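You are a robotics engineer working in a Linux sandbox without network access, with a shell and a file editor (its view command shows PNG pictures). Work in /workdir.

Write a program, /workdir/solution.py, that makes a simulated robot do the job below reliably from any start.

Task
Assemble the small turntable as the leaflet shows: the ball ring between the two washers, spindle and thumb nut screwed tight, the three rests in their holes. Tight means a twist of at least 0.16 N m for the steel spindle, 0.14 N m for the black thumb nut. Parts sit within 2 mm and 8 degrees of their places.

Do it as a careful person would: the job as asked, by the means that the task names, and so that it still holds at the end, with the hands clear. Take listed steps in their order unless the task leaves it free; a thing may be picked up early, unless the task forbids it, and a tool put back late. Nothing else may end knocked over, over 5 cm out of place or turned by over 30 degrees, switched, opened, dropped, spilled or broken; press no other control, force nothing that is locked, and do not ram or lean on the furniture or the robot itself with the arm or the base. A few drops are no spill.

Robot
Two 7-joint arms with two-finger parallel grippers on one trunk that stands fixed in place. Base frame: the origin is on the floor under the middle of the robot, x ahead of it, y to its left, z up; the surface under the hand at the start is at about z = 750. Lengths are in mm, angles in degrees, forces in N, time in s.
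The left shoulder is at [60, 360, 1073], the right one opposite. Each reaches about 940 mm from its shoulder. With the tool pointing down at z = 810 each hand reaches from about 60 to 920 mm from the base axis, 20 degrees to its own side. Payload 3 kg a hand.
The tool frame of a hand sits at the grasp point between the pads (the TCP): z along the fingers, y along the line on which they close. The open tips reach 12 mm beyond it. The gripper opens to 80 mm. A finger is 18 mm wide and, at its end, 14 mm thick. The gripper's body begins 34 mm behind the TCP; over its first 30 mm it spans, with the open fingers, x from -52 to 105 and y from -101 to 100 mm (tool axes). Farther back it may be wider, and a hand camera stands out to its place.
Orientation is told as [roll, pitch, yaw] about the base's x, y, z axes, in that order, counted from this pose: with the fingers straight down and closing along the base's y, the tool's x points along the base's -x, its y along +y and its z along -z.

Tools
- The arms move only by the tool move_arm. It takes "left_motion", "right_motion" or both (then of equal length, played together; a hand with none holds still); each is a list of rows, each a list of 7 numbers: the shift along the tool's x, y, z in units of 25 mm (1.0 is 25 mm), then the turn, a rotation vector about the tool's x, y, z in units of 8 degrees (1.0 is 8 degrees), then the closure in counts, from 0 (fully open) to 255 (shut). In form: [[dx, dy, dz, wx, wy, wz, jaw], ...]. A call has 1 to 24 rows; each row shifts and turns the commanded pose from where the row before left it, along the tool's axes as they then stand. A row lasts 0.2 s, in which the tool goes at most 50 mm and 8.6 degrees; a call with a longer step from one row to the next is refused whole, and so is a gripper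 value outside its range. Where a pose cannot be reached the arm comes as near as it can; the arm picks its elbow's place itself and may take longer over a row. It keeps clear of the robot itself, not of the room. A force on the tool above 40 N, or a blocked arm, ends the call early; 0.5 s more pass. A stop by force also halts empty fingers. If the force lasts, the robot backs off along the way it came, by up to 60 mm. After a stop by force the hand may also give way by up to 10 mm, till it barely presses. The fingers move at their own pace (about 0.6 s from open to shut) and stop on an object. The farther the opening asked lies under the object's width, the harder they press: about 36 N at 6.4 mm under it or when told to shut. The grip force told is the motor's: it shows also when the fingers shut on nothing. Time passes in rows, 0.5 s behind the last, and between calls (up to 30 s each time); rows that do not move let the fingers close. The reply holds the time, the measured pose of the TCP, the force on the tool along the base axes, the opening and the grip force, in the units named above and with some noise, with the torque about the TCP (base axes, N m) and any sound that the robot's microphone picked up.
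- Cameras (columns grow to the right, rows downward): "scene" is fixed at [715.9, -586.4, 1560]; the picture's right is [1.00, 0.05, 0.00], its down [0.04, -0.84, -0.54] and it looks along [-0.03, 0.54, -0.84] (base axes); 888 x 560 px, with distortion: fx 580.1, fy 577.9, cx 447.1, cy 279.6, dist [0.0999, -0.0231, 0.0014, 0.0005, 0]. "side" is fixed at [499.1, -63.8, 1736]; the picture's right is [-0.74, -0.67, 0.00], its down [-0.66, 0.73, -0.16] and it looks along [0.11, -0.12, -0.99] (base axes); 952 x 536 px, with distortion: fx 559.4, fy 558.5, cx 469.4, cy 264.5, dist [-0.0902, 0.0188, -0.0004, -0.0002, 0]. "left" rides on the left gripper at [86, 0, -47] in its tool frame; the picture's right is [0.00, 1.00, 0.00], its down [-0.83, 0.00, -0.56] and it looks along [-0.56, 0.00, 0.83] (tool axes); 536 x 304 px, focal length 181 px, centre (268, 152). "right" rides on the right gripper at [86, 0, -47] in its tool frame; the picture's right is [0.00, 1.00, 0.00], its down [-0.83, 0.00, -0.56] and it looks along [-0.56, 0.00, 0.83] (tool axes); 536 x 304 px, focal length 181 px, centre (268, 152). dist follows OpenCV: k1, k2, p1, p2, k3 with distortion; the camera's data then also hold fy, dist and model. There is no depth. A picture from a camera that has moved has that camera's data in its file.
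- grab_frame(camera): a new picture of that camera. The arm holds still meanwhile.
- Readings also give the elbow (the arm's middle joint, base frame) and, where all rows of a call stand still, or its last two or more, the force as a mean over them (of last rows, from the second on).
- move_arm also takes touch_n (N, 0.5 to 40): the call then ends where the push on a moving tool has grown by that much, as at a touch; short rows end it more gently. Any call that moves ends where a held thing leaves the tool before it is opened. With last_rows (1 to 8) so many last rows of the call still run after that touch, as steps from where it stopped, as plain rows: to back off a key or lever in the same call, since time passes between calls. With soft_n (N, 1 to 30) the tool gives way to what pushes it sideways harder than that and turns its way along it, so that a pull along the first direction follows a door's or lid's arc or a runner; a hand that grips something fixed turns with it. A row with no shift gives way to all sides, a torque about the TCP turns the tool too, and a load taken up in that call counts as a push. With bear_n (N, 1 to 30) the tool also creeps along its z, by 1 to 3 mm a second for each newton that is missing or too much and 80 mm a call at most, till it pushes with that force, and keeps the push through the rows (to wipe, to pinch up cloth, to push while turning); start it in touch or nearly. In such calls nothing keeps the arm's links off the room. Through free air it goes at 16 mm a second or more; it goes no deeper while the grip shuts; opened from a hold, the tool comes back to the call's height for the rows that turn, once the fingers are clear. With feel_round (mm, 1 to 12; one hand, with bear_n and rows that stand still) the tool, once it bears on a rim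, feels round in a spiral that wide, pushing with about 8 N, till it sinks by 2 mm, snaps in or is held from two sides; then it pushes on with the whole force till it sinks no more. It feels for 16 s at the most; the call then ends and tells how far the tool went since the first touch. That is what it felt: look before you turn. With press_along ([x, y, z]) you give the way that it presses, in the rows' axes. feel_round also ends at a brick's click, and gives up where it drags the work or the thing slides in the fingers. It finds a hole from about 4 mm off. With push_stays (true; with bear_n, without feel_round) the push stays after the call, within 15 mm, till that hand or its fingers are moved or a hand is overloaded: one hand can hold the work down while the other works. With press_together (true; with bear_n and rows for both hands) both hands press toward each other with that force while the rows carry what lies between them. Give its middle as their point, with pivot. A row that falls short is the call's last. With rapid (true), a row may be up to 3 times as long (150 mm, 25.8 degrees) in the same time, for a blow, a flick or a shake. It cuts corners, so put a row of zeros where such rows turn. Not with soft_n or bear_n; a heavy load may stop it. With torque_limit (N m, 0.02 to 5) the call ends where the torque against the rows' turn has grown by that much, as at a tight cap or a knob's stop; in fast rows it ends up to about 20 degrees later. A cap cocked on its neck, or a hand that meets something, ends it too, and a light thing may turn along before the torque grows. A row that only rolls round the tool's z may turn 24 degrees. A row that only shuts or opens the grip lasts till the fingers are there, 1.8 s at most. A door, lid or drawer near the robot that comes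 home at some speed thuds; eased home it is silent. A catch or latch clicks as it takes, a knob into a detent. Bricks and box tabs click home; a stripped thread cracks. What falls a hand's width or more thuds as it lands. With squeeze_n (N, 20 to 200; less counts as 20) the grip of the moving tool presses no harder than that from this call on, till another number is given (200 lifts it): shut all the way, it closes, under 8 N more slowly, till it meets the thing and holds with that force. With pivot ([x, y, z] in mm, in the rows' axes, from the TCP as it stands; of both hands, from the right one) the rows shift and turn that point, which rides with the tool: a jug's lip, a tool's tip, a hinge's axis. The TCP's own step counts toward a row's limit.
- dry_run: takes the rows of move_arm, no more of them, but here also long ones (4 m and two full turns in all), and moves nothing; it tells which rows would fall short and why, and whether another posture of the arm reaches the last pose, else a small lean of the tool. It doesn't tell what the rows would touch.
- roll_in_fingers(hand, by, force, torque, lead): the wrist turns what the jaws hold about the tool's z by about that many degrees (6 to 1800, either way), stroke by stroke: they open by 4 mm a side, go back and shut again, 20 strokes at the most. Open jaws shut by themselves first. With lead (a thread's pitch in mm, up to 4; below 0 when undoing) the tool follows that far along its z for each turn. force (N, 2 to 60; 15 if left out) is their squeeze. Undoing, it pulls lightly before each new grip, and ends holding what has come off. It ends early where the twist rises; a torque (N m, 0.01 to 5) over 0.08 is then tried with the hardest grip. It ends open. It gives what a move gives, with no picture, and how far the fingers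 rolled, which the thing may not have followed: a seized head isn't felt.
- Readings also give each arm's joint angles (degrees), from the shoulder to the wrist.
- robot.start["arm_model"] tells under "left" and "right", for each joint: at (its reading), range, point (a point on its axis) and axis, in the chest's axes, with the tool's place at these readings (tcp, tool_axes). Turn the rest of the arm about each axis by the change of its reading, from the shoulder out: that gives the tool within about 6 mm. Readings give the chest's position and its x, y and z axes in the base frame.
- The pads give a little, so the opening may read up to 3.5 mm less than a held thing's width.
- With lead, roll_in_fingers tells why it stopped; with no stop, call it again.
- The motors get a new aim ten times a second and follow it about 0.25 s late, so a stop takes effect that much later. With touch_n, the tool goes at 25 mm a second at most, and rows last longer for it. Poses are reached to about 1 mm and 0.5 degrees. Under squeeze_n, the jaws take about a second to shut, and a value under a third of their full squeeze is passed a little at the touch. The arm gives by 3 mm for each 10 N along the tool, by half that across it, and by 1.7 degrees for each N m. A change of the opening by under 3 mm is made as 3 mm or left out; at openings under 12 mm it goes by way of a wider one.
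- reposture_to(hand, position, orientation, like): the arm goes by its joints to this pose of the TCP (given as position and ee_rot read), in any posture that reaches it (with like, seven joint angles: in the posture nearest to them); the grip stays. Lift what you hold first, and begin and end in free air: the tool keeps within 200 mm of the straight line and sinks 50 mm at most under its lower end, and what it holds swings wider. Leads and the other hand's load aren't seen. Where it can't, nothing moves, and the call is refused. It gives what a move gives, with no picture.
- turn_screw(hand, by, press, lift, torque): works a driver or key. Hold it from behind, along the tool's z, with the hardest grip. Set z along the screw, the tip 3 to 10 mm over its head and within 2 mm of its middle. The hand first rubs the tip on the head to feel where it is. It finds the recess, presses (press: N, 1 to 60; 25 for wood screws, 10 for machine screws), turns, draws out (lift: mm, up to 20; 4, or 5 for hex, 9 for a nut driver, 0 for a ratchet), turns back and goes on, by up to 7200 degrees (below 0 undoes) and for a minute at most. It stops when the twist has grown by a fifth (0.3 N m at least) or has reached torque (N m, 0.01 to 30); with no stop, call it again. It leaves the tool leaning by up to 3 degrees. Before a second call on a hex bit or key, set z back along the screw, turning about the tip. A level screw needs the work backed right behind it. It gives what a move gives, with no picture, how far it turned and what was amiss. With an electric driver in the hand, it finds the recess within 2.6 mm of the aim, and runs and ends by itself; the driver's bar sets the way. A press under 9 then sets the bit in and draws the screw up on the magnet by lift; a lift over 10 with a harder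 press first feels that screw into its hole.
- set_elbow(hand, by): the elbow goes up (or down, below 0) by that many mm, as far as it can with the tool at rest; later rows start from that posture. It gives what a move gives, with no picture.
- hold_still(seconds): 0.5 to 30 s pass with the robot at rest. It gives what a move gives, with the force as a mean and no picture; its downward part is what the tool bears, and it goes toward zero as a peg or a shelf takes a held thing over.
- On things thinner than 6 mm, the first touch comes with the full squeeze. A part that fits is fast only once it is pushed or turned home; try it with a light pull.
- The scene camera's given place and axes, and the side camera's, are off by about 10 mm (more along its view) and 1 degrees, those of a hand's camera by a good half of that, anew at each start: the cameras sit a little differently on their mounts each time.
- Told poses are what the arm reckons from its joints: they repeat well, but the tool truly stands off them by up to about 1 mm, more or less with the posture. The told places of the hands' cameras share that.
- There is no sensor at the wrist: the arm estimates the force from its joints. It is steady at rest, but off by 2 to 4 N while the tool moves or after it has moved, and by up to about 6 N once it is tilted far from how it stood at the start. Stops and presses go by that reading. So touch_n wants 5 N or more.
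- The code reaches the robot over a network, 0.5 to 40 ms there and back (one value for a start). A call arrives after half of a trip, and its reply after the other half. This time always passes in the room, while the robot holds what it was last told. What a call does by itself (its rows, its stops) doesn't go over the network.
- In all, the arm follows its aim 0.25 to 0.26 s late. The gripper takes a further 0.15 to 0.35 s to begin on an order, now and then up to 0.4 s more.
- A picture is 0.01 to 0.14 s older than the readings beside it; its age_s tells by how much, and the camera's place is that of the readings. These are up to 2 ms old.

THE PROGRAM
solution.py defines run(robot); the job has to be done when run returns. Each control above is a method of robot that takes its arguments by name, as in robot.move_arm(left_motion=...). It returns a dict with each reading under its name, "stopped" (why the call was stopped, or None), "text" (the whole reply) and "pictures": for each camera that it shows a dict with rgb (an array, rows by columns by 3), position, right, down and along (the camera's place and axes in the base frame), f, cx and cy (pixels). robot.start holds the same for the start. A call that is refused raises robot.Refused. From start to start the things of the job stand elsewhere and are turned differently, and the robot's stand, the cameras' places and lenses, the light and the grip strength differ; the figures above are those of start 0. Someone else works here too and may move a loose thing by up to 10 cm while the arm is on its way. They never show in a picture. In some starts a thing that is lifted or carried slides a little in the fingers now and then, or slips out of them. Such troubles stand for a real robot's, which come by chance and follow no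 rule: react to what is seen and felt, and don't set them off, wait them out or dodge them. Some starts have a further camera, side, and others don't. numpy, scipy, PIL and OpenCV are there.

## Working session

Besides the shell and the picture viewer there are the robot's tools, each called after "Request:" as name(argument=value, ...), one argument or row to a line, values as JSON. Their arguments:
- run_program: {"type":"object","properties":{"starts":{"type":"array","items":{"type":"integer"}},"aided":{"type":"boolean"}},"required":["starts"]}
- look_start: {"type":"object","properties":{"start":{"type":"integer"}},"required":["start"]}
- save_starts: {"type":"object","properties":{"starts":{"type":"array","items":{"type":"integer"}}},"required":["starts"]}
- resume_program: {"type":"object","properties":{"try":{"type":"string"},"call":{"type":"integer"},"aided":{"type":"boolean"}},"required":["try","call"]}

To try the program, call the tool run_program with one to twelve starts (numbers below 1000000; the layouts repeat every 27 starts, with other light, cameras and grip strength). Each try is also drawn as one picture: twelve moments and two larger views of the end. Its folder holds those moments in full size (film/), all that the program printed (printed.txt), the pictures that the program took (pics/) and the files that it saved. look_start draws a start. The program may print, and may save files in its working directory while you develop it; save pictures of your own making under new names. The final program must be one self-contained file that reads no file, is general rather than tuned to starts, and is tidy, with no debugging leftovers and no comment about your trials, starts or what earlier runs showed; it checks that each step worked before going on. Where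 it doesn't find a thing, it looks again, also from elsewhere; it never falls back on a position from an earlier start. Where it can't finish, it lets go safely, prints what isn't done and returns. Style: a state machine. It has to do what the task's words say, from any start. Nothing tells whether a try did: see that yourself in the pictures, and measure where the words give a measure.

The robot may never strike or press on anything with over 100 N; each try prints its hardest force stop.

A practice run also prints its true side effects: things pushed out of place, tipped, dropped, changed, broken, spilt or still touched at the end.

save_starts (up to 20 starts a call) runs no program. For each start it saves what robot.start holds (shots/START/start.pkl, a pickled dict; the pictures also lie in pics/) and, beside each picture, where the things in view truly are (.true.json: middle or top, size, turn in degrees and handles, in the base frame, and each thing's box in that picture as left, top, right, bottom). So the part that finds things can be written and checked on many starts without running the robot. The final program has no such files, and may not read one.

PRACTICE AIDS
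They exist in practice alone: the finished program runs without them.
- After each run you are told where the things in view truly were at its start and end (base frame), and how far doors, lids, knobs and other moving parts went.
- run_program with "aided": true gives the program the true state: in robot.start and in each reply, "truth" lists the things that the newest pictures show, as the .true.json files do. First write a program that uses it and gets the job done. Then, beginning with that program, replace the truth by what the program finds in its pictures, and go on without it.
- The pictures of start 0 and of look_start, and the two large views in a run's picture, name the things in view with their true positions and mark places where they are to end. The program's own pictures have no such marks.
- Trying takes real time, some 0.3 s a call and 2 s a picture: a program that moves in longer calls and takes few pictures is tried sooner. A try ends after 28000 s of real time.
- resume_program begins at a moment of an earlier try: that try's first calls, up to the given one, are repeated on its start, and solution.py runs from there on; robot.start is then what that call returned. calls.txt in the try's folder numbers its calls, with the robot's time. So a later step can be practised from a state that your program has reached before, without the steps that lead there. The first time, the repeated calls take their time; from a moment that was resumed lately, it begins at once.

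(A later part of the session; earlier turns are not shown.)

```bash
cd /workdir; cat src/a_head.py src/h_job.py
```

```text
"""Assemble the small turntable: spindle, washer, ball ring, washer, head, thumb nut, rests.

Every part is a body of revolution, so it is found by matching its circles to the edges in a
picture. Lengths are in mm, angles in degrees, and places in the robot's base frame.
"""
import re
from collections import Counter, namedtuple
from contextlib import suppress
from copy import copy
from dataclasses import dataclass, field
from enum import Enum, auto
from itertools import combinations, product

import cv2
import numpy as np
from scipy.ndimage import maximum_filter
from scipy.spatial.transform import Rotation

UP = np.array([0.0, 0.0, 1.0])
TABLE_Z = 750.0
STEEP = 45.0


def turn(vector):
    """Rotation matrix of a rotation vector in degrees."""
    return Rotation.from_rotvec(vector, degrees=True).as_matrix()


def heading(degrees):
    return np.array([np.cos(np.radians(degrees)), np.sin(np.radians(degrees)), 0.0])


def bearing(vector):
    return float(np.degrees(np.arctan2(vector[1], vector[0])))


def unit(vectors):
    return vectors / (np.linalg.norm(vectors, axis=-1, keepdims=True) + 1e-9)


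def apart(a, b):
    """Horizontal distance of two places."""
    return float(np.hypot(a[0] - b[0], a[1] - b[1]))


def at_height(place, z):
    return np.array([place[0], place[1], z])


# --------------------------------------------------------------------------- the job

HEADROOM = 25.0
MOST_VISITS = 10

# The parts that slide over the spindle.
SLEEVES = ("washer", "ring", "head")


class State(Enum):
    SURVEY = auto()
    CALIBRATE = auto()
    TAKE_STOCK = auto()
    PLAN = auto()
    APPROACH = auto()
    GRASP = auto()
    ALIGN = auto()
    SEAT = auto()
    SCREW = auto()
    PRESS = auto()
    INSPECT = auto()
    VERIFY = auto()
    RECOVER = auto()
    HUNT = auto()
    SET_DOWN = auto()
    MOVE_HEAD = auto()
    RETREAT = auto()
    FINISH = auto()
    GIVE_UP = auto()
    END = auto()


class Job:
    """The state machine. Each state is the method of its name and returns the next state."""

    def __init__(self, robot):
        self.robot = robot
        readings = dict(robot.start)
        self.hands = [Hand(robot, side, readings) for side in ("right", "left")]
        self.bench = Bench()
        self.overviews = []
        self.part = self.hole = self.pick = self.goal = None
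        self.sighted = self.placed = False
        self.twist = self.turn_due = 0.0
        self.slide_due = np.zeros(3)
        self.empty_grasps = []
        self.unverified = list(HOLES)
        self.visits = Counter()
        self.attempt = 0
        self.trouble = ""

    @property
    def hand(self):
        """The hand at work; the other one is parked."""
        return self.hands[0]

    def run(self, state=State.SURVEY):
        while state is not State.END:
            self.attempt = self.visits[state]
            self.visits[state] += 1
            if self.attempt >= MOST_VISITS:
                state = self.fail(f"{state.name} was tried {MOST_VISITS} times")
            dev_state(self, state)  # DEV
            try:
                state = getattr(self, state.name.lower())()
            except Dropped:
                state = State.RECOVER
            except (Blocked, self.robot.Refused) as error:
                print(f"{state.name} was cut short: {error}")
                dev_note("BLOCKED", str(error), str(self.hand.readings["stopped"]), self.hand.pose)  # DEV
                state = State.RETREAT

    def carry_on(self):
        """The state that follows from how things stand."""
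        if self.bench.foot is None:
            return State.SURVEY
        if self.hand.held:
            return State.ALIGN
        if not self.sighted:
            return State.CALIBRATE
        if not self.bench.spots:
            return State.TAKE_STOCK
        if self.bench.done == len(STEPS):
            return State.VERIFY
        if self.placed:
            return State.PRESS if self.part.kind in SLEEVES else State.INSPECT
        return State.PLAN

    def fail(self, trouble):
        self.trouble = trouble
        return State.GIVE_UP

    def once_more(self, state, otherwise):
        """Try a state a second time before turning to another one."""
        return otherwise if self.attempt % 2 else state

    def open_holes(self):
        if self.bench.step.kind != "rest":
            return [None]
        return [hole for hole in HOLES if hole not in self.bench.filled]

    # ---- moves

    def within_reach(self, hand, pose):
        """The pose, moved out or in till the arm can take it, clear of the leaflet."""
        outward = 5 * heading(hand.azimuth(pose.place))
        while hand.spare_room(pose) < 0:
            pose = shifted(pose, outward)
        while pose.place[0] > NEAREST_X and hand.spare_room(pose) > 5 and (
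                hand.spare_reach(pose) < 0 or gaps(pose, self.bench.leaflet).min() < AMPLE_GAP):
            pose = shifted(pose, -outward)
        return pose

    def travel(self, goal, hand=None):
        """Go to a pose over the low things on the table, and round the leaflet."""
        hand = hand or self.hand
        hand.aim = goal
        shares = np.linspace(0, 1, 5)
        clear = LOW_TOP + HEADROOM + max(hang(between(hand.pose, goal, share), hand.held)
                                         for share in shares)
        hand.rise_to(clear)
        start, over = hand.pose, raised(goal, max(clear - goal.place[2], 0))
        for share in shares[1:-1]:
            straight = between(start, over, share)
            bent = self.within_reach(hand, straight)
            if apart(bent.place, straight.place) > 1:
                hand.move(bent)
        hand.move(over)
        if clear > goal.place[2]:
            hand.move(goal)

    def park(self, hand, ahead=230, outward=230):
        place = at_height(hand.shoulder + [ahead, -outward * hand.sense, 0], PARKED)
        self.travel(Pose(place, 0, 0), hand)

    def engage(self, hand):
        """Make this the hand at work. Each arm has its own error, so it sights the foot anew."""
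        other = next(other for other in self.hands if other is not hand)
        self.park(other)
        self.hands, self.sighted = [hand, other], False

    def hand_over(self, margin):
        """Change hands if this one has too little reach to spare over the target."""
        pose = Pose(at_height(self.bench.target(self.hole), CLOSE_VIEW), 0, 0)
        mine, other = (min(hand.spare_reach(pose), margin) for hand in self.hands)
        if other > mine:
            self.let_go()
            self.engage(self.hands[1])
        return other > mine

    def view_from(self, spot, swing, back, aside=0, z=CLOSE_VIEW):
        """Look at a spot from so far back and aside, with the hand swung round by so much."""
        hand = self.hand
        yaw = hand.azimuth(spot) + swing * hand.sense
        place = at_height(spot, z) - back * heading(yaw) + aside * hand.sense * heading(yaw + 90)
        place[0] = max(place[0], NEAREST_X)
        self.travel(self.within_reach(hand, Pose(place, yaw, 0)))
        return hand.look()

    def straddle(self, pose):
        """Bring the open fingers down round a part; tell whether nothing was in their way."""
        self.hand.move(raised(pose, 25))
        self.hand.centre_on(pose.place, 0.5)
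        before, left = np.inf, 25.0
        # A touch that does not come again at the same height was an error of the force reading.
        while 2.5 <= left < before - 3:
            before, left = left, self.hand.feel_down(pose.place[2], 8, creep=4)
        return left < 2.5

    def let_go(self):
        self.hand.set_opening(GRIPS[self.part.kind].width + WIDE_PLAY)

    def lay_down(self):
        """Put the held part on a free spot of the table, or else on what is under it."""
        hand = self.hand
        pose = plan_set_down(self.bench, self.hands, self.part).pose
        if pose:
            self.travel(raised(pose, 25))
        hand.feel_down(TABLE_Z + hang(hand.pose, None) - 1, 7, stride=3)
        self.part.place, self.part.strayed = at_height(hand.place, TABLE_Z), True
        self.part.axis = hand.axes @ hand.held.axis
        hand.set_opening(hand.width + WIDE_PLAY)

    def look_for(self, spot):
        """Look round a spot from three sides for the part; tell its sighting and the views."""
        views = [self.view_from(spot, swing + 15 * (self.attempt % 3), 70, z=HUNTING_VIEW)
                 for swing in (-60, 20, 100)]
        ruled_out = [a for a, b in combinations(self.empty_grasps, 2) if apart(a, b) < 3]
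        return self.bench.see_stray(self.part, views, spot, ruled_out), views

    # ---- states: getting to know the table

    def survey(self):
        """Find the foot, or what is built on it, in the pictures of all cameras."""
        pictures = self.robot.start["pictures"]
        if self.attempt or self.bench.foot is not None:
            for hand in self.hands:
                self.park(hand, 390 + 40 * (self.attempt % 2), 60 - 50 * (self.attempt % 4))
            pictures = {name: self.robot.grab_frame(camera=name)["pictures"][name]
                        for name in {"left", "right", "scene", *pictures}}
        self.overviews = [hand.view_of(pictures[hand.side]) for hand in self.hands]
        self.overviews += [View(pictures[name]) for name in ("scene", "side") if name in pictures]
        shape = self.bench.stack(self.placed, HEAD_FROM_AFAR)
        ranked = search(shape, self.overviews, WORKSPACE, TABLE_Z)
        dev_note("survey", ranked[:2])  # DEV
        if not ranked or ranked[0][0] < 0.7:
            return State.SURVEY
        self.bench.foot = foot = ranked[0][1]
        self.engage(self.hand if self.part else min(
            self.hands, key=lambda hand: apart(hand.shoulder, foot) - 100 * hand.sense))
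        return self.carry_on()

    def calibrate(self):
        """Learn how the hand's camera sits on its mount, by seeing the foot from four sides."""
        hand, bench = self.hand, self.bench
        coarse, views, places = bench.stack(self.placed, HEAD_FROM_AFAR), [], [bench.foot]
        for swing, back, aside in ((-70, 50, -40), (10, 70, -50), (90, 35, 50), (170, 10, -30)):
            views.append(self.view_from(places[-1], swing - 10 * (self.attempt % 3), back, aside))
            if not hand.mount.any():
                calibrate_roughly(hand.mount, coarse, views[-1], places[-1])
            sighting, score = find(coarse, views[-1], places[-1], 50, step=2)
            dev_note("cal", hand.mount[:3], sighting.place, sighting.quality, score)  # DEV
            if score < 0.25:
                hand.mount[:] = 0
                return State.SURVEY
            places.append(sighting.place)
        foot, share = calibrate(hand.mount, coarse, views, places[1:])
        dev_note("mount", hand.mount, foot, share)  # DEV
        foot, share = calibrate(hand.mount, bench.stack(self.placed), views, [foot] * len(views))
        dev_note("mount", hand.mount, foot, share)  # DEV
        if share < 0.55:
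            hand.mount[:] = 0
            return State.CALIBRATE
        bench.foot, self.sighted = foot, True
        return self.carry_on()

    def take_stock(self):
        """Find the leaflet and every part, with more views from elsewhere if one is missing."""
        bench, swing = self.bench, 30 + 25 * (self.attempt % 3)
        views = [self.view_from(bench.foot, side * swing, 170 + 30 * self.attempt, z=HIGH_VIEW)
                 for side in (-1, 1)]
        self.overviews += views
        if not len(bench.leaflet):
            bench.see_leaflet(views)
        missing = bench.see_parts(self.overviews)
        if missing:
            print(f"The {missing} is not in sight.")
        if missing or not (len(bench.leaflet) or self.attempt >= 2):
            return State.TAKE_STOCK
        return self.carry_on()

    # ---- states: fitting a part

    def plan(self):
        """Choose the part, the hand and the grasp for the next step."""
        bench, holes = self.bench, self.open_holes()
        parts = [part for part in bench.loose if part.kind == bench.step.kind]
        if any(part.strayed for part in parts):
            self.park(self.hand)
        picks = {part: plan_pick(bench, self.hands, part, holes) for part in parts}
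        self.part = min(parts, key=lambda part: picks[part].cost - 100 * part.strayed)
        self.pick = picks[self.part]
        dev_note("plan", self.pick.cost, self.pick.pose, self.pick.detail and (self.pick.detail.hand.side, *self.pick.detail[1:]))  # DEV
        self.turn_due, self.slide_due = 0, 0 * UP
        if self.pick.pose is None:
            if bench.done > HEAD_STEP and self.part.middle[2] < TABLE_Z + STEPS[HEAD_STEP].seat:
                self.slide_due = plan_slide(bench, self.hands, self.part)
            dev_note("slide", self.slide_due)  # DEV
            return State.MOVE_HEAD if self.slide_due.any() else State.HUNT
        if self.part.kind == "rest" and self.pick.cost >= SET_DOWN_COST:
            self.turn_due = plan_head_turn(bench, self.hands, self.part, holes)
            dev_note("head turn", self.turn_due)  # DEV
            if self.turn_due:
                return State.MOVE_HEAD
        self.hole = self.pick.detail.hole
        if self.pick.detail.hand is not self.hand:
            self.engage(self.pick.detail.hand)
        return State.APPROACH if self.sighted else State.CALIBRATE

    def approach(self):
        """Come over the part and see whether it still stands where it stood."""
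        part, hand, pose = self.part, self.hand, self.pick.pose
        self.travel(raised(pose, 50))
        hand.set_opening(self.pick.detail.grasp.opening)
        view = hand.look()
        if part.strayed:
            dev_note("stray", part.shown_by(view))  # DEV
            return State.GRASP if part.shown_by(view) > 0.25 else State.HUNT
        sighting, score = find(part.shape, view, part.place, 20)
        shift = sighting.place - part.place
        dev_note("part", shift, sighting.quality, score)  # DEV
        if sighting.quality < 0.5 or score < 0.45:
            return State.HUNT
        part.place = sighting.place
        self.pick = self.pick._replace(pose=shifted(pose, shift))
        return State.GRASP if np.linalg.norm(shift) < 6 else State.PLAN

    def grasp(self):
        """Take the part; the opening tells whether it is the part that is in the fingers."""
        part, hand = self.part, self.hand
        if not self.straddle(self.pick.pose):
            dev_note("early touch", hand.place - self.pick.pose.place)  # DEV
            hand.shunned.append(self.pick.pose)
            return self.once_more(State.PLAN, State.HUNT)
        hand.set_opening(0)
        dev_note("grasp", hand.place - self.pick.pose.place, hand.width, hand.readings[f"{hand.side}_gripper_force"])  # DEV
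        if not -4 < hand.width - self.pick.detail.grasp.width < 2.5:
            if hand.width < 4:
                self.empty_grasps.append(part.middle)
            hand.shunned.append(self.pick.pose)
            hand.set_opening(self.pick.detail.grasp.opening)
            return State.HUNT
        hand.held = grasp_of(hand.place, hand.axes, part, self.pick.detail.grasp.height)
        hand.move(raised(hand.pose, 15), stride=6)
        return State.ALIGN

    def align(self):
        """Hold the part over its place, and see both the part and the place."""
        hand, bench, part = self.hand, self.bench, self.part
        _, pose, hole = plan_goal(bench, hand, part, hand.held, self.open_holes())
        if pose is None and self.pick.cost < SET_DOWN_COST:
            # What the arm reaches depends on the way it comes; it comes best from over the foot.
            over = Pose(at_height(bench.foot, HUNTING_VIEW + 35), hand.middle_yaw(bench.foot), 0)
            self.travel(self.within_reach(hand, over))
            _, pose, hole = plan_goal(bench, hand, part, hand.held, self.open_holes())
        dev_note("goal", _, pose, hole)  # DEV
        if pose is None or abs(hand.width - GRIPS[part.kind].width) > 5:
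            hand.shunned.append(self.pick.pose)
            return State.SET_DOWN
        self.hole = hole
        self.travel(standing_off(self.at_mouth(pose), 35))
        view = hand.look()
        hand.see_held(view)
        for filled in bench.filled:
            view.cover_shape(REST, bench.hole_place(filled))
        # The head hides the stack, whose place is known from the step before.
        if part.kind != "head" and not bench.see_stack(view):
            hand.shunned.append(pose)
            return (State.ALIGN, State.SURVEY, State.ALIGN, State.SET_DOWN)[self.attempt % 4]
        if part.kind == "rest":
            bench.see_holes(view, bench.filled, hole)
        self.goal = plan_goal(bench, hand, part, hand.held, [hole], [pose.yaw]).pose
        return State.SEAT if self.goal else State.ALIGN

    def at_mouth(self, pose):
        """The pose, at the height where the held part first meets its counterpart."""
        end = pose.place + tool_axes(pose) @ self.hand.held.offset
        return raised(pose, TABLE_Z + self.bench.step.mouth - end[2])

    def seat(self):
        """Lower the part by feel: a thread onto its mouth, anything else down to its seat."""
        hand, (kind, mouth, seat) = self.hand, self.bench.step
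        entry = self.at_mouth(self.goal)
        hand.move(raised(entry, 24))
        if hand.feel_to(raised(entry, 3), 8) < 2:
            hand.centre_on(entry.place, 0.3)
        dev_note("entry", hand.place - entry.place)  # DEV
        if kind in ("washer", "ring"):
            hand.feel_down(self.goal.place[2], 7, stride=2)
            dev_note("seat", hand.held_end[2] - TABLE_Z - seat)  # DEV
            self.placed = True
            self.let_go()
            return State.PRESS
        if kind in THREADS:
            aim, beyond, force, highest = mouth, 15, 7, mouth + 2.5
        else:
            aim, beyond, force, highest = seat, 4.5, 12, mouth - 4
        borne = hand.feel_down(self.goal.place[2] - beyond, force, stride=2) > 1.8
        dev_note("seat", borne, hand.held_end - at_height(self.bench.target(self.hole), TABLE_Z + aim), hand.readings[f"{hand.side}_force"], str(hand.readings["stopped"])[:20])  # DEV
        if hand.held_end[2] > TABLE_Z + aim + 2:
            hand.see_held(hand.look())
        if hand.held_end[2] > TABLE_Z + highest and kind not in THREADS:
            hand.feel_round(5)
            dev_note("felt", hand.held_end - self.bench.target(self.hole), hand.readings["text"].split("\n")[-3:])  # DEV
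        height = hand.held_end[2] - TABLE_Z
        if not borne or height > highest:
            # Each third miss calls for a fresh grasp and sighting; the head hides the stack.
            self.sighted = kind != "head" and self.attempt % 3 < 2
            return State.ALIGN if self.sighted else State.SET_DOWN
        self.placed = True
        self.part.place, self.part.axis = at_height(self.bench.target(self.hole), TABLE_Z + aim), UP
        if kind not in THREADS or abs(self.goal.lean) > 3:
            self.let_go()
        if kind in THREADS:
            return State.SCREW
        return State.PRESS if height > seat + 1.5 else State.INSPECT

    def screw(self):
        """Roll the part in till the twist stops it, following it down between the rolls."""
        if self.hand_over(margin=15):
            return self.carry_on()
        hand, bench, part = self.hand, self.bench, self.part
        grip, thread, seat = GRIPS[part.kind], THREADS[part.kind], bench.target(None)
        over_end = grip.heights[0] + grip.depth
        if not hand.held:
            pose = easiest(hand, poses_round(part.place, over_end * UP, YAWS, 0, (
                grip.width, grip.width + WIDE_PLAY), bench.obstacles(part), 2)).pose
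            if pose is None:
                return self.fail(f"the {part.kind} cannot be reached to turn it")
            self.travel(raised(pose, 45))
            self.let_go()
            if not self.straddle(pose):
                return State.INSPECT
        left = part.place[2] - seat[2]
        for _ in range(6):
            rolled, self.twist = hand.roll(850, thread)
            left = max(left - rolled / 360 * thread.pitch, 0)
            if self.twist and left > 3:
                # It binds far above its seat: back it off, so that it can take the thread anew.
                left += hand.roll(-360, thread)[0] / 360 * thread.pitch
                self.twist = 0.0
            self.let_go()
            if self.twist >= SAFETY * thread.tight:
                break
            hand.centre_on(seat, 0.6)
            hand.feel_down(seat[2] + left + over_end, 8)
        return State.INSPECT

    def press(self):
        """Push the part home with the fingertips; how far they get tells whether it is there."""
        if self.hand_over(margin=5):
            return self.carry_on()
        hand, part = self.hand, self.part
        top = self.bench.target(self.hole) + (part.shape.height + TIP) * UP
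        pose = easiest(hand, [Choice(0, Pose(top, hand.pose.yaw + side, 0))
                              for side in (-90, 90)]).pose
        if pose is None:
            return self.fail(f"the {part.kind} cannot be reached to press it")
        self.travel(pose._replace(place=at_height(top, LOW_TOP + TIP + 10)))
        hand.set_opening(24 if part.kind in SLEEVES else 0)
        hand.centre_on(top, 0.6)
        high = hand.feel_down(top[2] - 4, 9 + 3 * self.attempt, stride=4) - 4
        dev_note("press", high, hand.width, hand.place - top, str(hand.readings["stopped"])[:20])  # DEV
        hand.move(raised(hand.pose, 4))
        hand.set_opening(40)
        if high > 1.7:
            return self.once_more(State.PRESS, State.HUNT)
        return State.INSPECT if high > -2.2 else State.HUNT

    def inspect(self):
        """Look at what is built, and at how high and straight the new part stands in it."""
        bench, part = self.bench, self.part
        view = self.view_from(bench.target(self.hole), 50 * (self.attempt % 3),
                              10 if part.kind == "rest" else 40)
        if not bench.see_stack(view, extra=1):
            return self.once_more(State.INSPECT, State.SURVEY)
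        filled = bench.filled + [self.hole] * (part.kind == "rest")
        if bench.done >= HEAD_STEP:
            bench.see_holes(view, filled)
        if part.kind not in SLEEVES:
            target = bench.target(self.hole)
            seen = gauge(part.shape.on_any_ground(), view, target)
            dev_note("inspect", seen.place - target, tilt_of(seen.axis), seen.quality)  # DEV
            if seen.quality < 0.6 or tilt_of(seen.axis) > 12:
                return self.once_more(State.INSPECT, State.HUNT)
            part.place = at_height(target, seen.place[2])
            home = seen.place[2] - target[2] < 1.8
            if part.kind in THREADS:
                idling = home and not self.twist and self.visits[State.SCREW] > 1
                if idling and part.kind == "nut" and part.strayed:
                    print("The nut turns freely at its seat; it is tried the other way up.")
                    part.turn_over()
                    self.placed = False
                    self.visits.clear()
                    return State.PLAN
                if not home or self.twist < SAFETY * THREADS[part.kind].tight:
                    return State.SCREW
                print(f"The {part.kind} is tight: the twist rose to {self.twist:.2f} N m.")
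            elif not home:
                return State.PRESS
        bench.loose.remove(part)
        bench.filled, bench.done = filled, bench.done + 1
        self.placed, self.twist, self.hole = False, 0.0, None
        self.visits.clear()
        return self.carry_on()

    def verify(self):
        """Inspect each rest once more, since fitting one may have disturbed another."""
        if not self.unverified:
            return State.FINISH
        bench = self.bench
        self.hole, self.placed = self.unverified.pop(), True
        self.part = Part("rest", bench.hole_place(self.hole))
        bench.loose.append(self.part)
        bench.filled.remove(self.hole)
        bench.done -= 1
        return State.INSPECT

    # ---- states: when things go wrong

    def recover(self):
        """The part has left the fingers. Over its place, it may have fallen into it."""
        hand, part = self.hand, self.part
        print(f"The {part.kind} has slipped out of the fingers.")
        dev_note("DROPPED", hand.place, str(hand.readings["stopped"]))  # DEV
        self.let_go()
        part.place, part.strayed = at_height(hand.place, TABLE_Z), True
        self.placed = apart(hand.place, self.bench.target(self.hole)) < 12
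        return self.carry_on() if self.placed else State.HUNT

    def hunt(self):
        """Find the part anew: round where it was last, and then farther off.

        Short of a sure sighting, the best one is tried; the grasp tells whether it was right."""
        part, sure, sightings = self.part, SURE_SIGHTING[self.part.kind], []
        self.placed = False
        farther = [part.place + 200 * heading(angle) for angle in range(0, 360, 60)]
        for spot in [part.place] + [spot for spot in farther if spot[0] > NEAREST_X]:
            sighting, views = self.look_for(spot)
            if sighting.quality > 0.7 * sure and apart(sighting.place, spot) > 70:
                sighting, views = self.look_for(sighting.place)
            dev_note("truth", dev_truth([part.kind]))  # DEV
            sightings.append((sighting, views))
            if sighting.quality > sure:
                break
        best, views = max(sightings, key=lambda entry: entry[0].quality)
        if best.quality < 0.55 * sure:
            return self.fail(f"the {part.kind} is nowhere to be seen")
        part.found_at(best)
        dev_note("found", part.middle, part.axis)  # DEV
        self.bench.see_neighbours(part, views)
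        return self.carry_on()

    def set_down(self):
        """Lay down a part that cannot be fitted as it is held."""
        self.lay_down()
        return State.HUNT

    def move_head(self):
        """Take the head by its hub: to turn an open hole toward the hand, or to slide the whole
        turntable away from a part that lies under the head."""
        self.hole = None
        if self.hand_over(margin=5):
            return self.carry_on()
        hand, bench, by, slide = self.hand, self.bench, self.turn_due, self.slide_due
        grips = grasps(bench, Part("head", bench.foot + STEPS[HEAD_STEP].seat * UP))
        for _, pose, (_, opening, _) in rated_for(hand, grips):
            moved = Pose(pose.place + slide, pose.yaw + by, pose.lean)
            if (pose.lean == 0 and min(hand.spare_turn(moved), hand.spare_reach(moved)) >= 0
                    and gaps(moved, bench.leaflet).min() > LEAST_GAP):
                break
        else:
            return self.fail("the head cannot be reached to move it")
        self.travel(raised(pose, 45))
        hand.set_opening(opening)
        if self.straddle(pose):
            hand.set_opening(0)
            dev_note("hub", hand.width, dev_yaws())  # DEV
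            hand.glide(moved._replace(place=hand.place + slide), stride=10)
            bench.foot = bench.foot + at_height(hand.place - pose.place, 0)
            bench.head_turn += hand.pose.yaw - pose.yaw
            hand.set_opening(opening)
        view = self.view_from(bench.foot, 0, 40)
        dev_note("turned", dev_yaws())  # DEV
        if not bench.see_stack(view):
            return State.SURVEY
        bench.see_holes(view, bench.filled)
        return State.HUNT if slide.any() else self.carry_on()

    def retreat(self):
        """After a move that did not go through, its aim is avoided from now on."""
        if self.hand.aim:
            self.hand.shunned.append(self.hand.aim)
        if self.placed:
            self.let_go()
        return self.carry_on()

    # ---- states: the end

    def finish(self):
        self.park(self.hand)
        print("The turntable is assembled.")
        return State.END

    def give_up(self):
        mishaps = (Blocked, Dropped, self.robot.Refused)
        with suppress(*mishaps):
            if self.hand.held and not self.placed:
                self.lay_down()
        with suppress(*mishaps):
            if self.part:
                self.let_go()
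            self.park(self.hand)
        left = ", ".join(step.kind for step in STEPS[self.bench.done:]) or "nothing"
        print(f"Not finished: {self.trouble}. Still to fit: {left}.")
        return State.END


def run(robot):
    Job(robot).run()
```

```bash
cd /workdir; cat src/e_hand.py src/f_bench.py
```

```text
# --------------------------------------------------------------------------- moving a hand

# A pose of the tool: its yaw about the vertical, and its lean about the line on which the
# fingers close. With a lean above zero the fingers point forward, away from the camera.
Pose = namedtuple("Pose", "place yaw lean")

# A part in the fingers: its shape, and its lower end and its axis in the tool's axes.
Held = namedtuple("Held", "shape offset axis")

TOOL_DOWN = np.diag([-1.0, 1.0, -1.0])
FULL_OPENING, TIP = 80.0, 12.0
ROW_SHIFT, ROW_TURN, MOST_ROWS = 25.0, 8.0, 24
PAUSE = [[0] * 6] * 2

# The angles by which a held part may have swung between the pads.
SWINGS = (0, -7, 7, -14, 14, -22, 22, -32, 32)

# Where the wrist lies from the TCP, and the least and the greatest distance from its shoulder.
WRIST_BEHIND, WRIST_ASIDE, WRIST_NEAREST, WRIST_FARTHEST = 207.0, 88.0, 230.0, 706.0


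class Blocked(Exception):
    """A move through what should be free air did not arrive."""


class Dropped(Exception):
    """The held part has left the fingers."""


def tool_axes(pose):
    return turn(pose.yaw * UP) @ turn([0, -pose.lean, 0]) @ TOOL_DOWN


def shifted(pose, by):
    return pose._replace(place=pose.place + by)


def raised(pose, by):
    return shifted(pose, by * UP)


def standing_off(pose, by):
    """So much above a pose; a hand that is nearly level also draws back, to see past itself."""
    back = 1.2 * abs(pose.lean) * (abs(pose.lean) > STEEP)
    return shifted(pose, by * UP + back * heading(pose.yaw))


def between(start, goal, share):
    return Pose(*(a + share * (b - a) for a, b in zip(start, goal)))


def nearest_angle(angle, to):
    return to + (angle - to + 180) % 360 - 180


class Hand:
    """One arm with its gripper and camera. Both hands share one dict of the newest readings."""

    def __init__(self, robot, side, readings):
        self.robot, self.side, self.readings = robot, side, readings
        self.sense = 1 if side == "right" else -1
        self.shoulder = (np.array(readings["chest position"])
                         + robot.start["arm_model"][side]["point"][0])
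        self.mount = np.zeros(6)
        self.jaw = 255 * (1 - min(self.width, FULL_OPENING) / FULL_OPENING)
        self.held = self.aim = None
        self.shunned = []

    @property
    def place(self):
        return np.array(self.readings[f"{self.side}_position"], float)

    @property
    def axes(self):
        angles = self.readings[f"{self.side}_ee_rot"]
        return Rotation.from_euler("xyz", angles, degrees=True).as_matrix() @ TOOL_DOWN

    @property
    def width(self):
        return float(self.readings[f"{self.side}_gripper_width"])

    @property
    def pose(self):
        """The present pose; the last joint tells how far round the yaw has gone."""
        axes = self.axes
        yaw = bearing(axes[:, 1]) - 90
        last_joint = self.readings[f"{self.side}_joint angles"][6]
        wound = self.azimuth(self.place) - self.sense * last_joint
        lean = np.degrees(np.arctan2(axes[:, 2] @ heading(yaw), -axes[2, 2]))
        return Pose(self.place, nearest_angle(yaw, wound), lean)

    @property
    def held_end(self):
        return self.place + self.axes @ self.held.offset

    def azimuth(self, place):
        return bearing(place - self.shoulder)

    def middle_yaw(self, place):
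        return self.azimuth(place) + 45 * self.sense

    def spare_turn(self, pose):
        return 150 - abs(pose.yaw - self.middle_yaw(pose.place))

    def wrist(self, pose):
        along = tool_axes(pose)[:, 2]
        flange = pose.place - WRIST_BEHIND * along - self.shoulder
        return flange - WRIST_ASIDE * unit(flange - (flange @ along) * along)

    def spare_reach(self, pose):
        return WRIST_FARTHEST - float(np.linalg.norm(self.wrist(pose)))

    def spare_room(self, pose):
        return float(np.hypot(*self.wrist(pose)[:2])) - WRIST_NEAREST

    def rows_through(self, poses):
        place, axes, rows = self.place, self.axes, []
        for pose in poses:
            swing = Rotation.from_matrix(axes.T @ tool_axes(pose)).as_rotvec(degrees=True)
            rows.append([*((pose.place - place) @ axes / ROW_SHIFT), *(swing / ROW_TURN)])
            place, axes = pose.place, tool_axes(pose)
        return rows

    def motion(self, rows):
        return {f"{self.side}_motion": [[*map(float, row), self.jaw] for row in rows]}

    def reaches(self, pose):
        """Whether the arm can come down to a pose; an awkward one is tried in a dry run."""
        if abs(pose.lean) < 25 and min(self.spare_turn(pose), self.spare_room(pose)) >= 0:
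            return True
        way = [between(self.pose, standing_off(pose, 70), share) for share in np.arange(1, 9) / 8]
        reply = self.robot.dry_run(**self.motion(self.rows_through(way + [raised(pose, 30), pose])))
        dev_note("dry", pose, reply["text"][:150].replace("\n", " | "))  # DEV
        short_rows = reply.get(f"{self.side} hand would fall short", "").split("(")[0]
        return not any(int(row) >= len(way) for row in re.findall(r"\d+", short_rows))

    def command(self, name, **arguments):
        reply = getattr(self.robot, name)(**arguments)
        self.readings.update(reply)
        return reply

    def play(self, rows, **options):
        """Run rows of shift and turn; tell whether all of them ran."""
        for first in range(0, len(rows), MOST_ROWS):
            motion = self.motion(rows[first:first + MOST_ROWS])
            stopped = self.command("move_arm", **motion, **options)["stopped"] or ""
            if self.held and (self.width < 4 or "left the tool" in stopped):
                raise Dropped
            if stopped:
                return False
        return True

    def glide(self, goal, stride):
        """Go straight to a pose, easing in and out; tell whether the hand came to rest there."""
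        start = self.pose
        stride = min(stride, 30.0) if self.held else stride
        swing = np.hypot(goal.yaw - start.yaw, goal.lean - start.lean)
        count = 1 + int(1.3 * max(np.linalg.norm(goal.place - start.place) / stride, swing / 7.5))
        even = np.arange(1, count + 1) / count
        shares = even - 0.25 * np.sin(2 * np.pi * even) / (2 * np.pi)
        ran = self.play(self.rows_through(between(start, goal, share) for share in shares) + PAUSE)
        return ran and np.linalg.norm(self.place - goal.place) < 15

    def move(self, goal, stride=45.0):
        """Go to a pose through free air, or else back to where the move began."""
        start = self.pose
        if not self.glide(goal, stride):
            dev_note("short", self.pose, self.readings["text"].split("\n")[-3:])  # DEV
            self.glide(start, stride / 2)
            raise Blocked(f"the {self.side} hand did not get to {np.round(goal.place)}")

    def rise_to(self, z, stride=45.0):
        if z > self.place[2] + 1:
            self.move(raised(self.pose, z - self.place[2]), stride)

    def centre_on(self, place, within):
        """Trim the TCP's place. The joints stick in very short moves, so each try is a detour."""
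        detour = np.array([2.0, 2.0, 2.0])
        for count in range(1, 9):
            if apart(self.place, place) <= within:
                break
            back = at_height(place - self.place, 0) / min(count, 3) - detour
            rows = [[*(shift @ self.axes / ROW_SHIFT), 0, 0, 0] for shift in (detour, back)]
            self.play(rows + PAUSE)

    def feel_to(self, goal, force, stride=5.0):
        """Go toward a pose till the tool meets so much force; tell by how much it stays above."""
        start = self.pose
        count = 1 + int(np.linalg.norm(goal.place - start.place) / stride)
        way = [between(start, goal, share) for share in np.arange(1, count + 1) / count]
        self.play(self.rows_through(way), touch_n=force)
        return float(self.place[2] - goal.place[2])

    def feel_down(self, z, force, stride=5.0, creep=0):
        """Go straight down till the tool meets so much force; tell by how much it stays above z.

        The last `creep` millimetres are gone very slowly."""
        depth = self.place[2] - z - creep
        count = 1 + int(abs(depth) / stride)
        self.play([[*(-step * self.axes[2] / ROW_SHIFT), 0, 0, 0]
                   for step in [depth / count] * count + [1.0] * creep], touch_n=force)
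        return float(self.place[2] - z)

    def feel_round(self, reach):
        """Bear down on a rim and feel round for the opening."""
        self.play(PAUSE, bear_n=10, feel_round=reach, press_along=(-self.axes[2]).tolist())

    def set_opening(self, opening):
        self.held = None
        self.jaw = float(255 * (1 - opening / FULL_OPENING))
        self.play(PAUSE[:1])

    def roll(self, by, thread):
        """Turn a threaded part. Tells how far the fingers rolled and the twist that ended it."""
        self.held = None
        reply = self.command("roll_in_fingers", hand=self.side, by=by, force=15,
                             torque=thread.torque, lead=float(np.sign(by) * thread.pitch))
        dev_roll(self, reply)  # DEV
        stopped = reply["stopped"] or ""
        slipped = re.search(r"about ([\d.]+) N m", stopped)
        twist = float(slipped[1]) if slipped else thread.torque * ("torque asked" in stopped)
        return abs(reply["fingers rolled"]), twist

    def view_of(self, picture):
        view = View(picture, (self.place, self.axes), self.mount)
        view.cover_fingers(self.width)
        return view

    def look(self):
        return self.view_of(self.robot.grab_frame(camera=self.side)["pictures"][self.side])

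    def see_held(self, view):
        """Follow the held part where it has slid or swung in the fingers, and mask it.

        A hand that is nearly level sees the part end on, which shows only how far out it is."""
        shape, axes, along = self.held.shape, self.axes, turn(self.pose.yaw * UP)
        end_on, found = abs(self.pose.lean) > STEEP, []
        if end_on:
            slides, spread, swings = np.arange(-6, 6.1, 0.5)[:, None] * along[:, 0], (2, 0, 0), (0,)
        else:
            slides, spread, swings = np.arange(-22, 3, 0.5)[:, None] * UP, (0, 0, 5), SWINGS
        for swing in swings:
            rotation = axes @ turn([0, swing, 0])
            place, axis = self.place + rotation @ self.held.offset, rotation @ self.held.axis
            scores = np.nan_to_num(match(shape, view, place, slides, axis, least_share=0))
            scores += 0.1 * (np.linalg.norm(slides, axis=1) < 1)
            seen = fit(shape, [view], place + slides[scores.argmax()], axis, spread,
                       (0, 3 if swing else 0), along)
            found.append((scores.max() + seen.quality + 0.4 * (swing == 0), swing, seen))
        _, swing, seen = max(found, key=lambda entry: entry[0])
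        dev_note("held", (seen.place - self.held_end) @ along, "swing", swing, seen.quality, [f[0] for f in found])  # DEV
        if seen.quality > 0.4 and (swing or end_on or abs(seen.place - self.held_end)[2] > 1.5):
            self.held = Held(shape, (seen.place - self.place) @ axes, seen.axis @ axes)
        view.cover_shape(shape, self.held_end, axes @ self.held.axis)
# --------------------------------------------------------------------------- what is on the table

# A step: the heights over the table of the part's lower end, where it first meets its
# counterpart and where it ends.
Step = namedtuple("Step", "kind mouth seat")
STEPS = (Step("spindle", 34, 25), Step("washer", 84, 46), Step("ring", 84, 50),
         Step("washer", 84, 56), Step("head", 84, 60), Step("nut", 92.3, 84.3),
         Step("rest", 69, 60), Step("rest", 69, 60), Step("rest", 69, 60))
HEAD_STEP = [step.kind for step in STEPS].index("head")
HOLES, HOLE_CIRCLE = range(3), 50.0


@dataclass(eq=False)
class Part:
    """A loose part: the middle of its lower end, its axis, and whether it has gone astray."""

    kind: str
    place: np.ndarray
    axis: np.ndarray = field(default_factory=UP.copy)
    strayed: bool = False

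    @property
    def shape(self):
        return SHAPES[self.kind]

    @property
    def middle(self):
        return self.place + self.shape.height / 2 * self.axis

    def turn_over(self):
        self.place, self.axis = self.place + self.shape.height * self.axis, -self.axis

    def found_at(self, sighting):
        """Take up a sighting. The nut looks alike from both ends, so it keeps the sense it had."""
        reversed_ = self.kind == "nut" and sighting.axis @ self.axis < 0
        self.place, self.axis, self.strayed = sighting.place, sighting.axis, True
        if reversed_:
            self.turn_over()

    def shown_by(self, view):
        """How well a view shows the part where it is thought to be; NaN if out of sight."""
        scores = match(looks(self.kind, self.axis), view, self.place, square_grid(2, 1), self.axis,
                       least_share=0.1)
        return np.fmax.reduce(scores)


def surface(shape, place, axis=UP, spacing=6.0):
    """Points on a shape's walls and top faces."""
    points = []
    for bore, radius, bottom, top in shape.solids:
        circles = [(radius, z) for z in np.linspace(bottom, top, 2 + int((top - bottom) / spacing))]
        circles += [(r, top) for r in np.arange(radius - spacing, bore, -spacing)]
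        for r, z in circles:
            angles = np.linspace(0, 2 * np.pi, 8 + int(2 * np.pi * r / spacing), endpoint=False)
            points.append(np.column_stack([r * np.cos(angles), r * np.sin(angles), z + 0 * angles]))
    return place + np.vstack(points) @ frame_about(axis).T


class Bench:
    """What is known of the things on the table and of how far the turntable is built."""

    def __init__(self):
        self.foot = None
        self.loose = []
        self.holder = self.leaflet = np.zeros((0, 3))
        self.spots = []
        self.done = 0
        self.head_turn = 0.0
        self.filled = []

    @property
    def step(self):
        return STEPS[self.done]

    def stack(self, extra=0, head=HEAD):
        """The shape of the foot with the parts on it, but for the rests."""
        steps = [step for step in STEPS[:self.done + extra] if step.kind != "rest"]
        shape = FOOT.hidden() if any(step.kind == "head" for step in steps) else FOOT
        for step in steps:
            part = head.on_any_ground() if step.kind == "head" else SHAPES[step.kind].hidden()
            shape += part.raised(step.seat)
        return shape

    def hole_place(self, hole, turned=0.0):
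        angle = self.head_turn + turned + 120 * hole
        return self.foot + HOLE_CIRCLE * heading(angle) + STEPS[-1].seat * UP

    def target(self, hole):
        """Where the lower end of this step's part is to end."""
        return self.foot + self.step.seat * UP if hole is None else self.hole_place(hole)

    def others(self, part):
        """All parts but this one, loose or built in."""
        built = [Part(step.kind, self.foot + step.seat * UP)
                 for step in STEPS[:self.done] if step.kind != "rest"]
        built += [Part("rest", self.hole_place(hole)) for hole in self.filled]
        return built + [other for other in self.loose if other is not part]

    def low_things(self, without=None):
        """Points on all that stands on the table, but for the leaflet."""
        parts = [Part("foot", self.foot)] + self.others(without)
        return np.vstack([self.holder] + [surface(p.shape, p.place, p.axis) for p in parts])

    def obstacles(self, without=None):
        return np.vstack([self.low_things(without), self.leaflet])

    def free_spots(self, part):
        """Places on the table with room for a part's middle, the roomiest first.

        They lie between the places where things stood, and so are sure to be on the table."""
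        points = self.obstacles(part)
        spots = self.spots + [a + share * (b - a) for a, b in combinations(self.spots, 2)
                              for share in (0.25, 0.5, 0.75)]
        room = [np.linalg.norm((points - spot)[:, :2], axis=1).min() for spot in spots]
        needed = np.hypot(part.shape.radius, part.shape.height / 2) + 6
        return [spots[i] for i in np.argsort(room)[::-1] if room[i] > needed]

    def see_leaflet(self, views):
        found = search_leaflet(views, self.foot)
        if found:
            shares = box_corners(np.linspace(-0.5, 0.5, 36), np.linspace(0, 1, 25), [0])
            self.leaflet = leaflet_sheet(*found, shares[:, 0], shares[:, 1])

    def see_parts(self, views):
        """Find the holder and all the parts; tell the name of what is not seen."""
        area = area_round(self.foot, 450)
        found = search_holder(views, area)
        if not found:
            return "holder"
        middle, yaw = found
        parts = [Part(kind, place) for (kind, *_), place in zip(HOLDER, holder_places(*found))]
        for part in parts:
            best, _ = max((find(part.shape, view, part.place, 9) for view in views
                           if view.error == min(other.error for other in views)),
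                          key=lambda entry: entry[1])
            dev_note("stock", part.kind, best.place - part.place, best.quality, _)  # DEV
            part.place = best.place if best.quality > 0.6 else part.place
        for kind, shape, least in (("head", HEAD_FROM_AFAR, 0.8), ("nut", NUT, 0.8)):
            taken = [(self.foot, 75)] + [(part.place, part.shape.radius + 12) for part in parts]
            ranked = search(shape, views, area, TABLE_Z, taken)
            dev_note("stock", kind, ranked[:2])  # DEV
            if not ranked or ranked[0][0] < least:
                return kind
            parts.append(Part(kind, ranked[0][1]))
        half = HOLDER_SIZE / 2
        top = box_corners(np.linspace(-half[0], half[0], 24), np.linspace(-half[1], half[1], 37),
                          [HOLDER_SIZE[2]]) @ turn(yaw * UP).T + middle
        pegs = [surface(PEG, at_height(part.place, TABLE_Z)) for part in parts
                if part.kind in ("washer", "ring")]
        self.holder, self.loose = np.vstack([top, *pegs]), parts
        self.spots = [at_height(place, TABLE_Z) for place in [self.foot] + [p.place for p in parts]]
        return None

    def see_stray(self, part, views, spot, ruled_out=()):
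        """The likeliest sighting of a part round a spot, on the table or on what is built."""
        grounds = [(area_round(spot, 150), TABLE_Z + 10)]
        if apart(spot, self.foot) < 200:
            grounds += [(area_round(self.foot, 75), TABLE_Z + z)
                        for z in range(30, int(self.stack().height), 23)]
        taken = [other.middle for other in self.others(part)]
        return hunt(part.kind, views, grounds, [*taken, *ruled_out])

    def see_neighbours(self, part, views):
        """Follow the loose parts that a falling part has knocked from their places."""
        for other in self.loose:
            near = other is not part and apart(other.middle, part.middle) < 130
            if near and np.fmax.reduce([other.shown_by(view) for view in views]) < 0.45:
                seen = self.see_stray(other, views, other.place)
                dev_note("neighbour", other.kind, seen.place, seen.quality)  # DEV
                if seen.quality > SURE_SIGHTING[other.kind]:
                    other.found_at(seen)

    def see_stack(self, view, extra=0):
        """Find the exact place of what is built so far; tell whether it is seen.

        What is left of the camera's error may make it look a little higher or lower."""
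        for rise in (0, 2, -2):
            sighting, score = find(self.stack(extra), view, self.foot + rise * UP, 30, step=1.5,
                                   least_share=0.2)
            dev_note("stack", sighting.place - self.foot, sighting.quality, score)  # DEV
            if sighting.quality > 0.5 and score > 0.2:
                self.foot = at_height(sighting.place, TABLE_Z)
                return True
        return False

    def see_holes(self, view, filled, aim=None):
        """Find how the head is turned, by its open holes and by the rests in the others.

        What error is left is put into the foot's place, so that the hole aimed at is exact."""
        turns = np.arange(0, 360, 2)
        open_, taken = (np.nan_to_num([match(shape, view, self.hole_place(0, angle), HERE)[0]
                                       for angle in turns], nan=0.3) for shape in (HOLE, REST))
        total = sum(np.roll(taken if hole in filled else open_, -60 * hole) for hole in HOLES)
        best = np.argmax(total + 0.1 * np.cos(np.radians(turns)) + 0.1 * (turns == 0))
        dev_note("holes", turns[best], total.max(), np.sort(total)[-30])  # DEV
        self.head_turn += turns[best]
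        for hole in sorted(set(HOLES) - set(filled), key=lambda hole: hole == aim):
            seen = fit(HOLE, [view], self.hole_place(hole))
            dev_note("hole", hole, seen.place - self.hole_place(hole), seen.quality)  # DEV
            if seen.quality > 0.6 and apart(seen.place, self.hole_place(hole)) < 3:
                self.head_turn = bearing(seen.place - self.foot) - 120 * hole
                if hole == aim:
                    self.foot = self.foot + seen.place - self.hole_place(hole)
```

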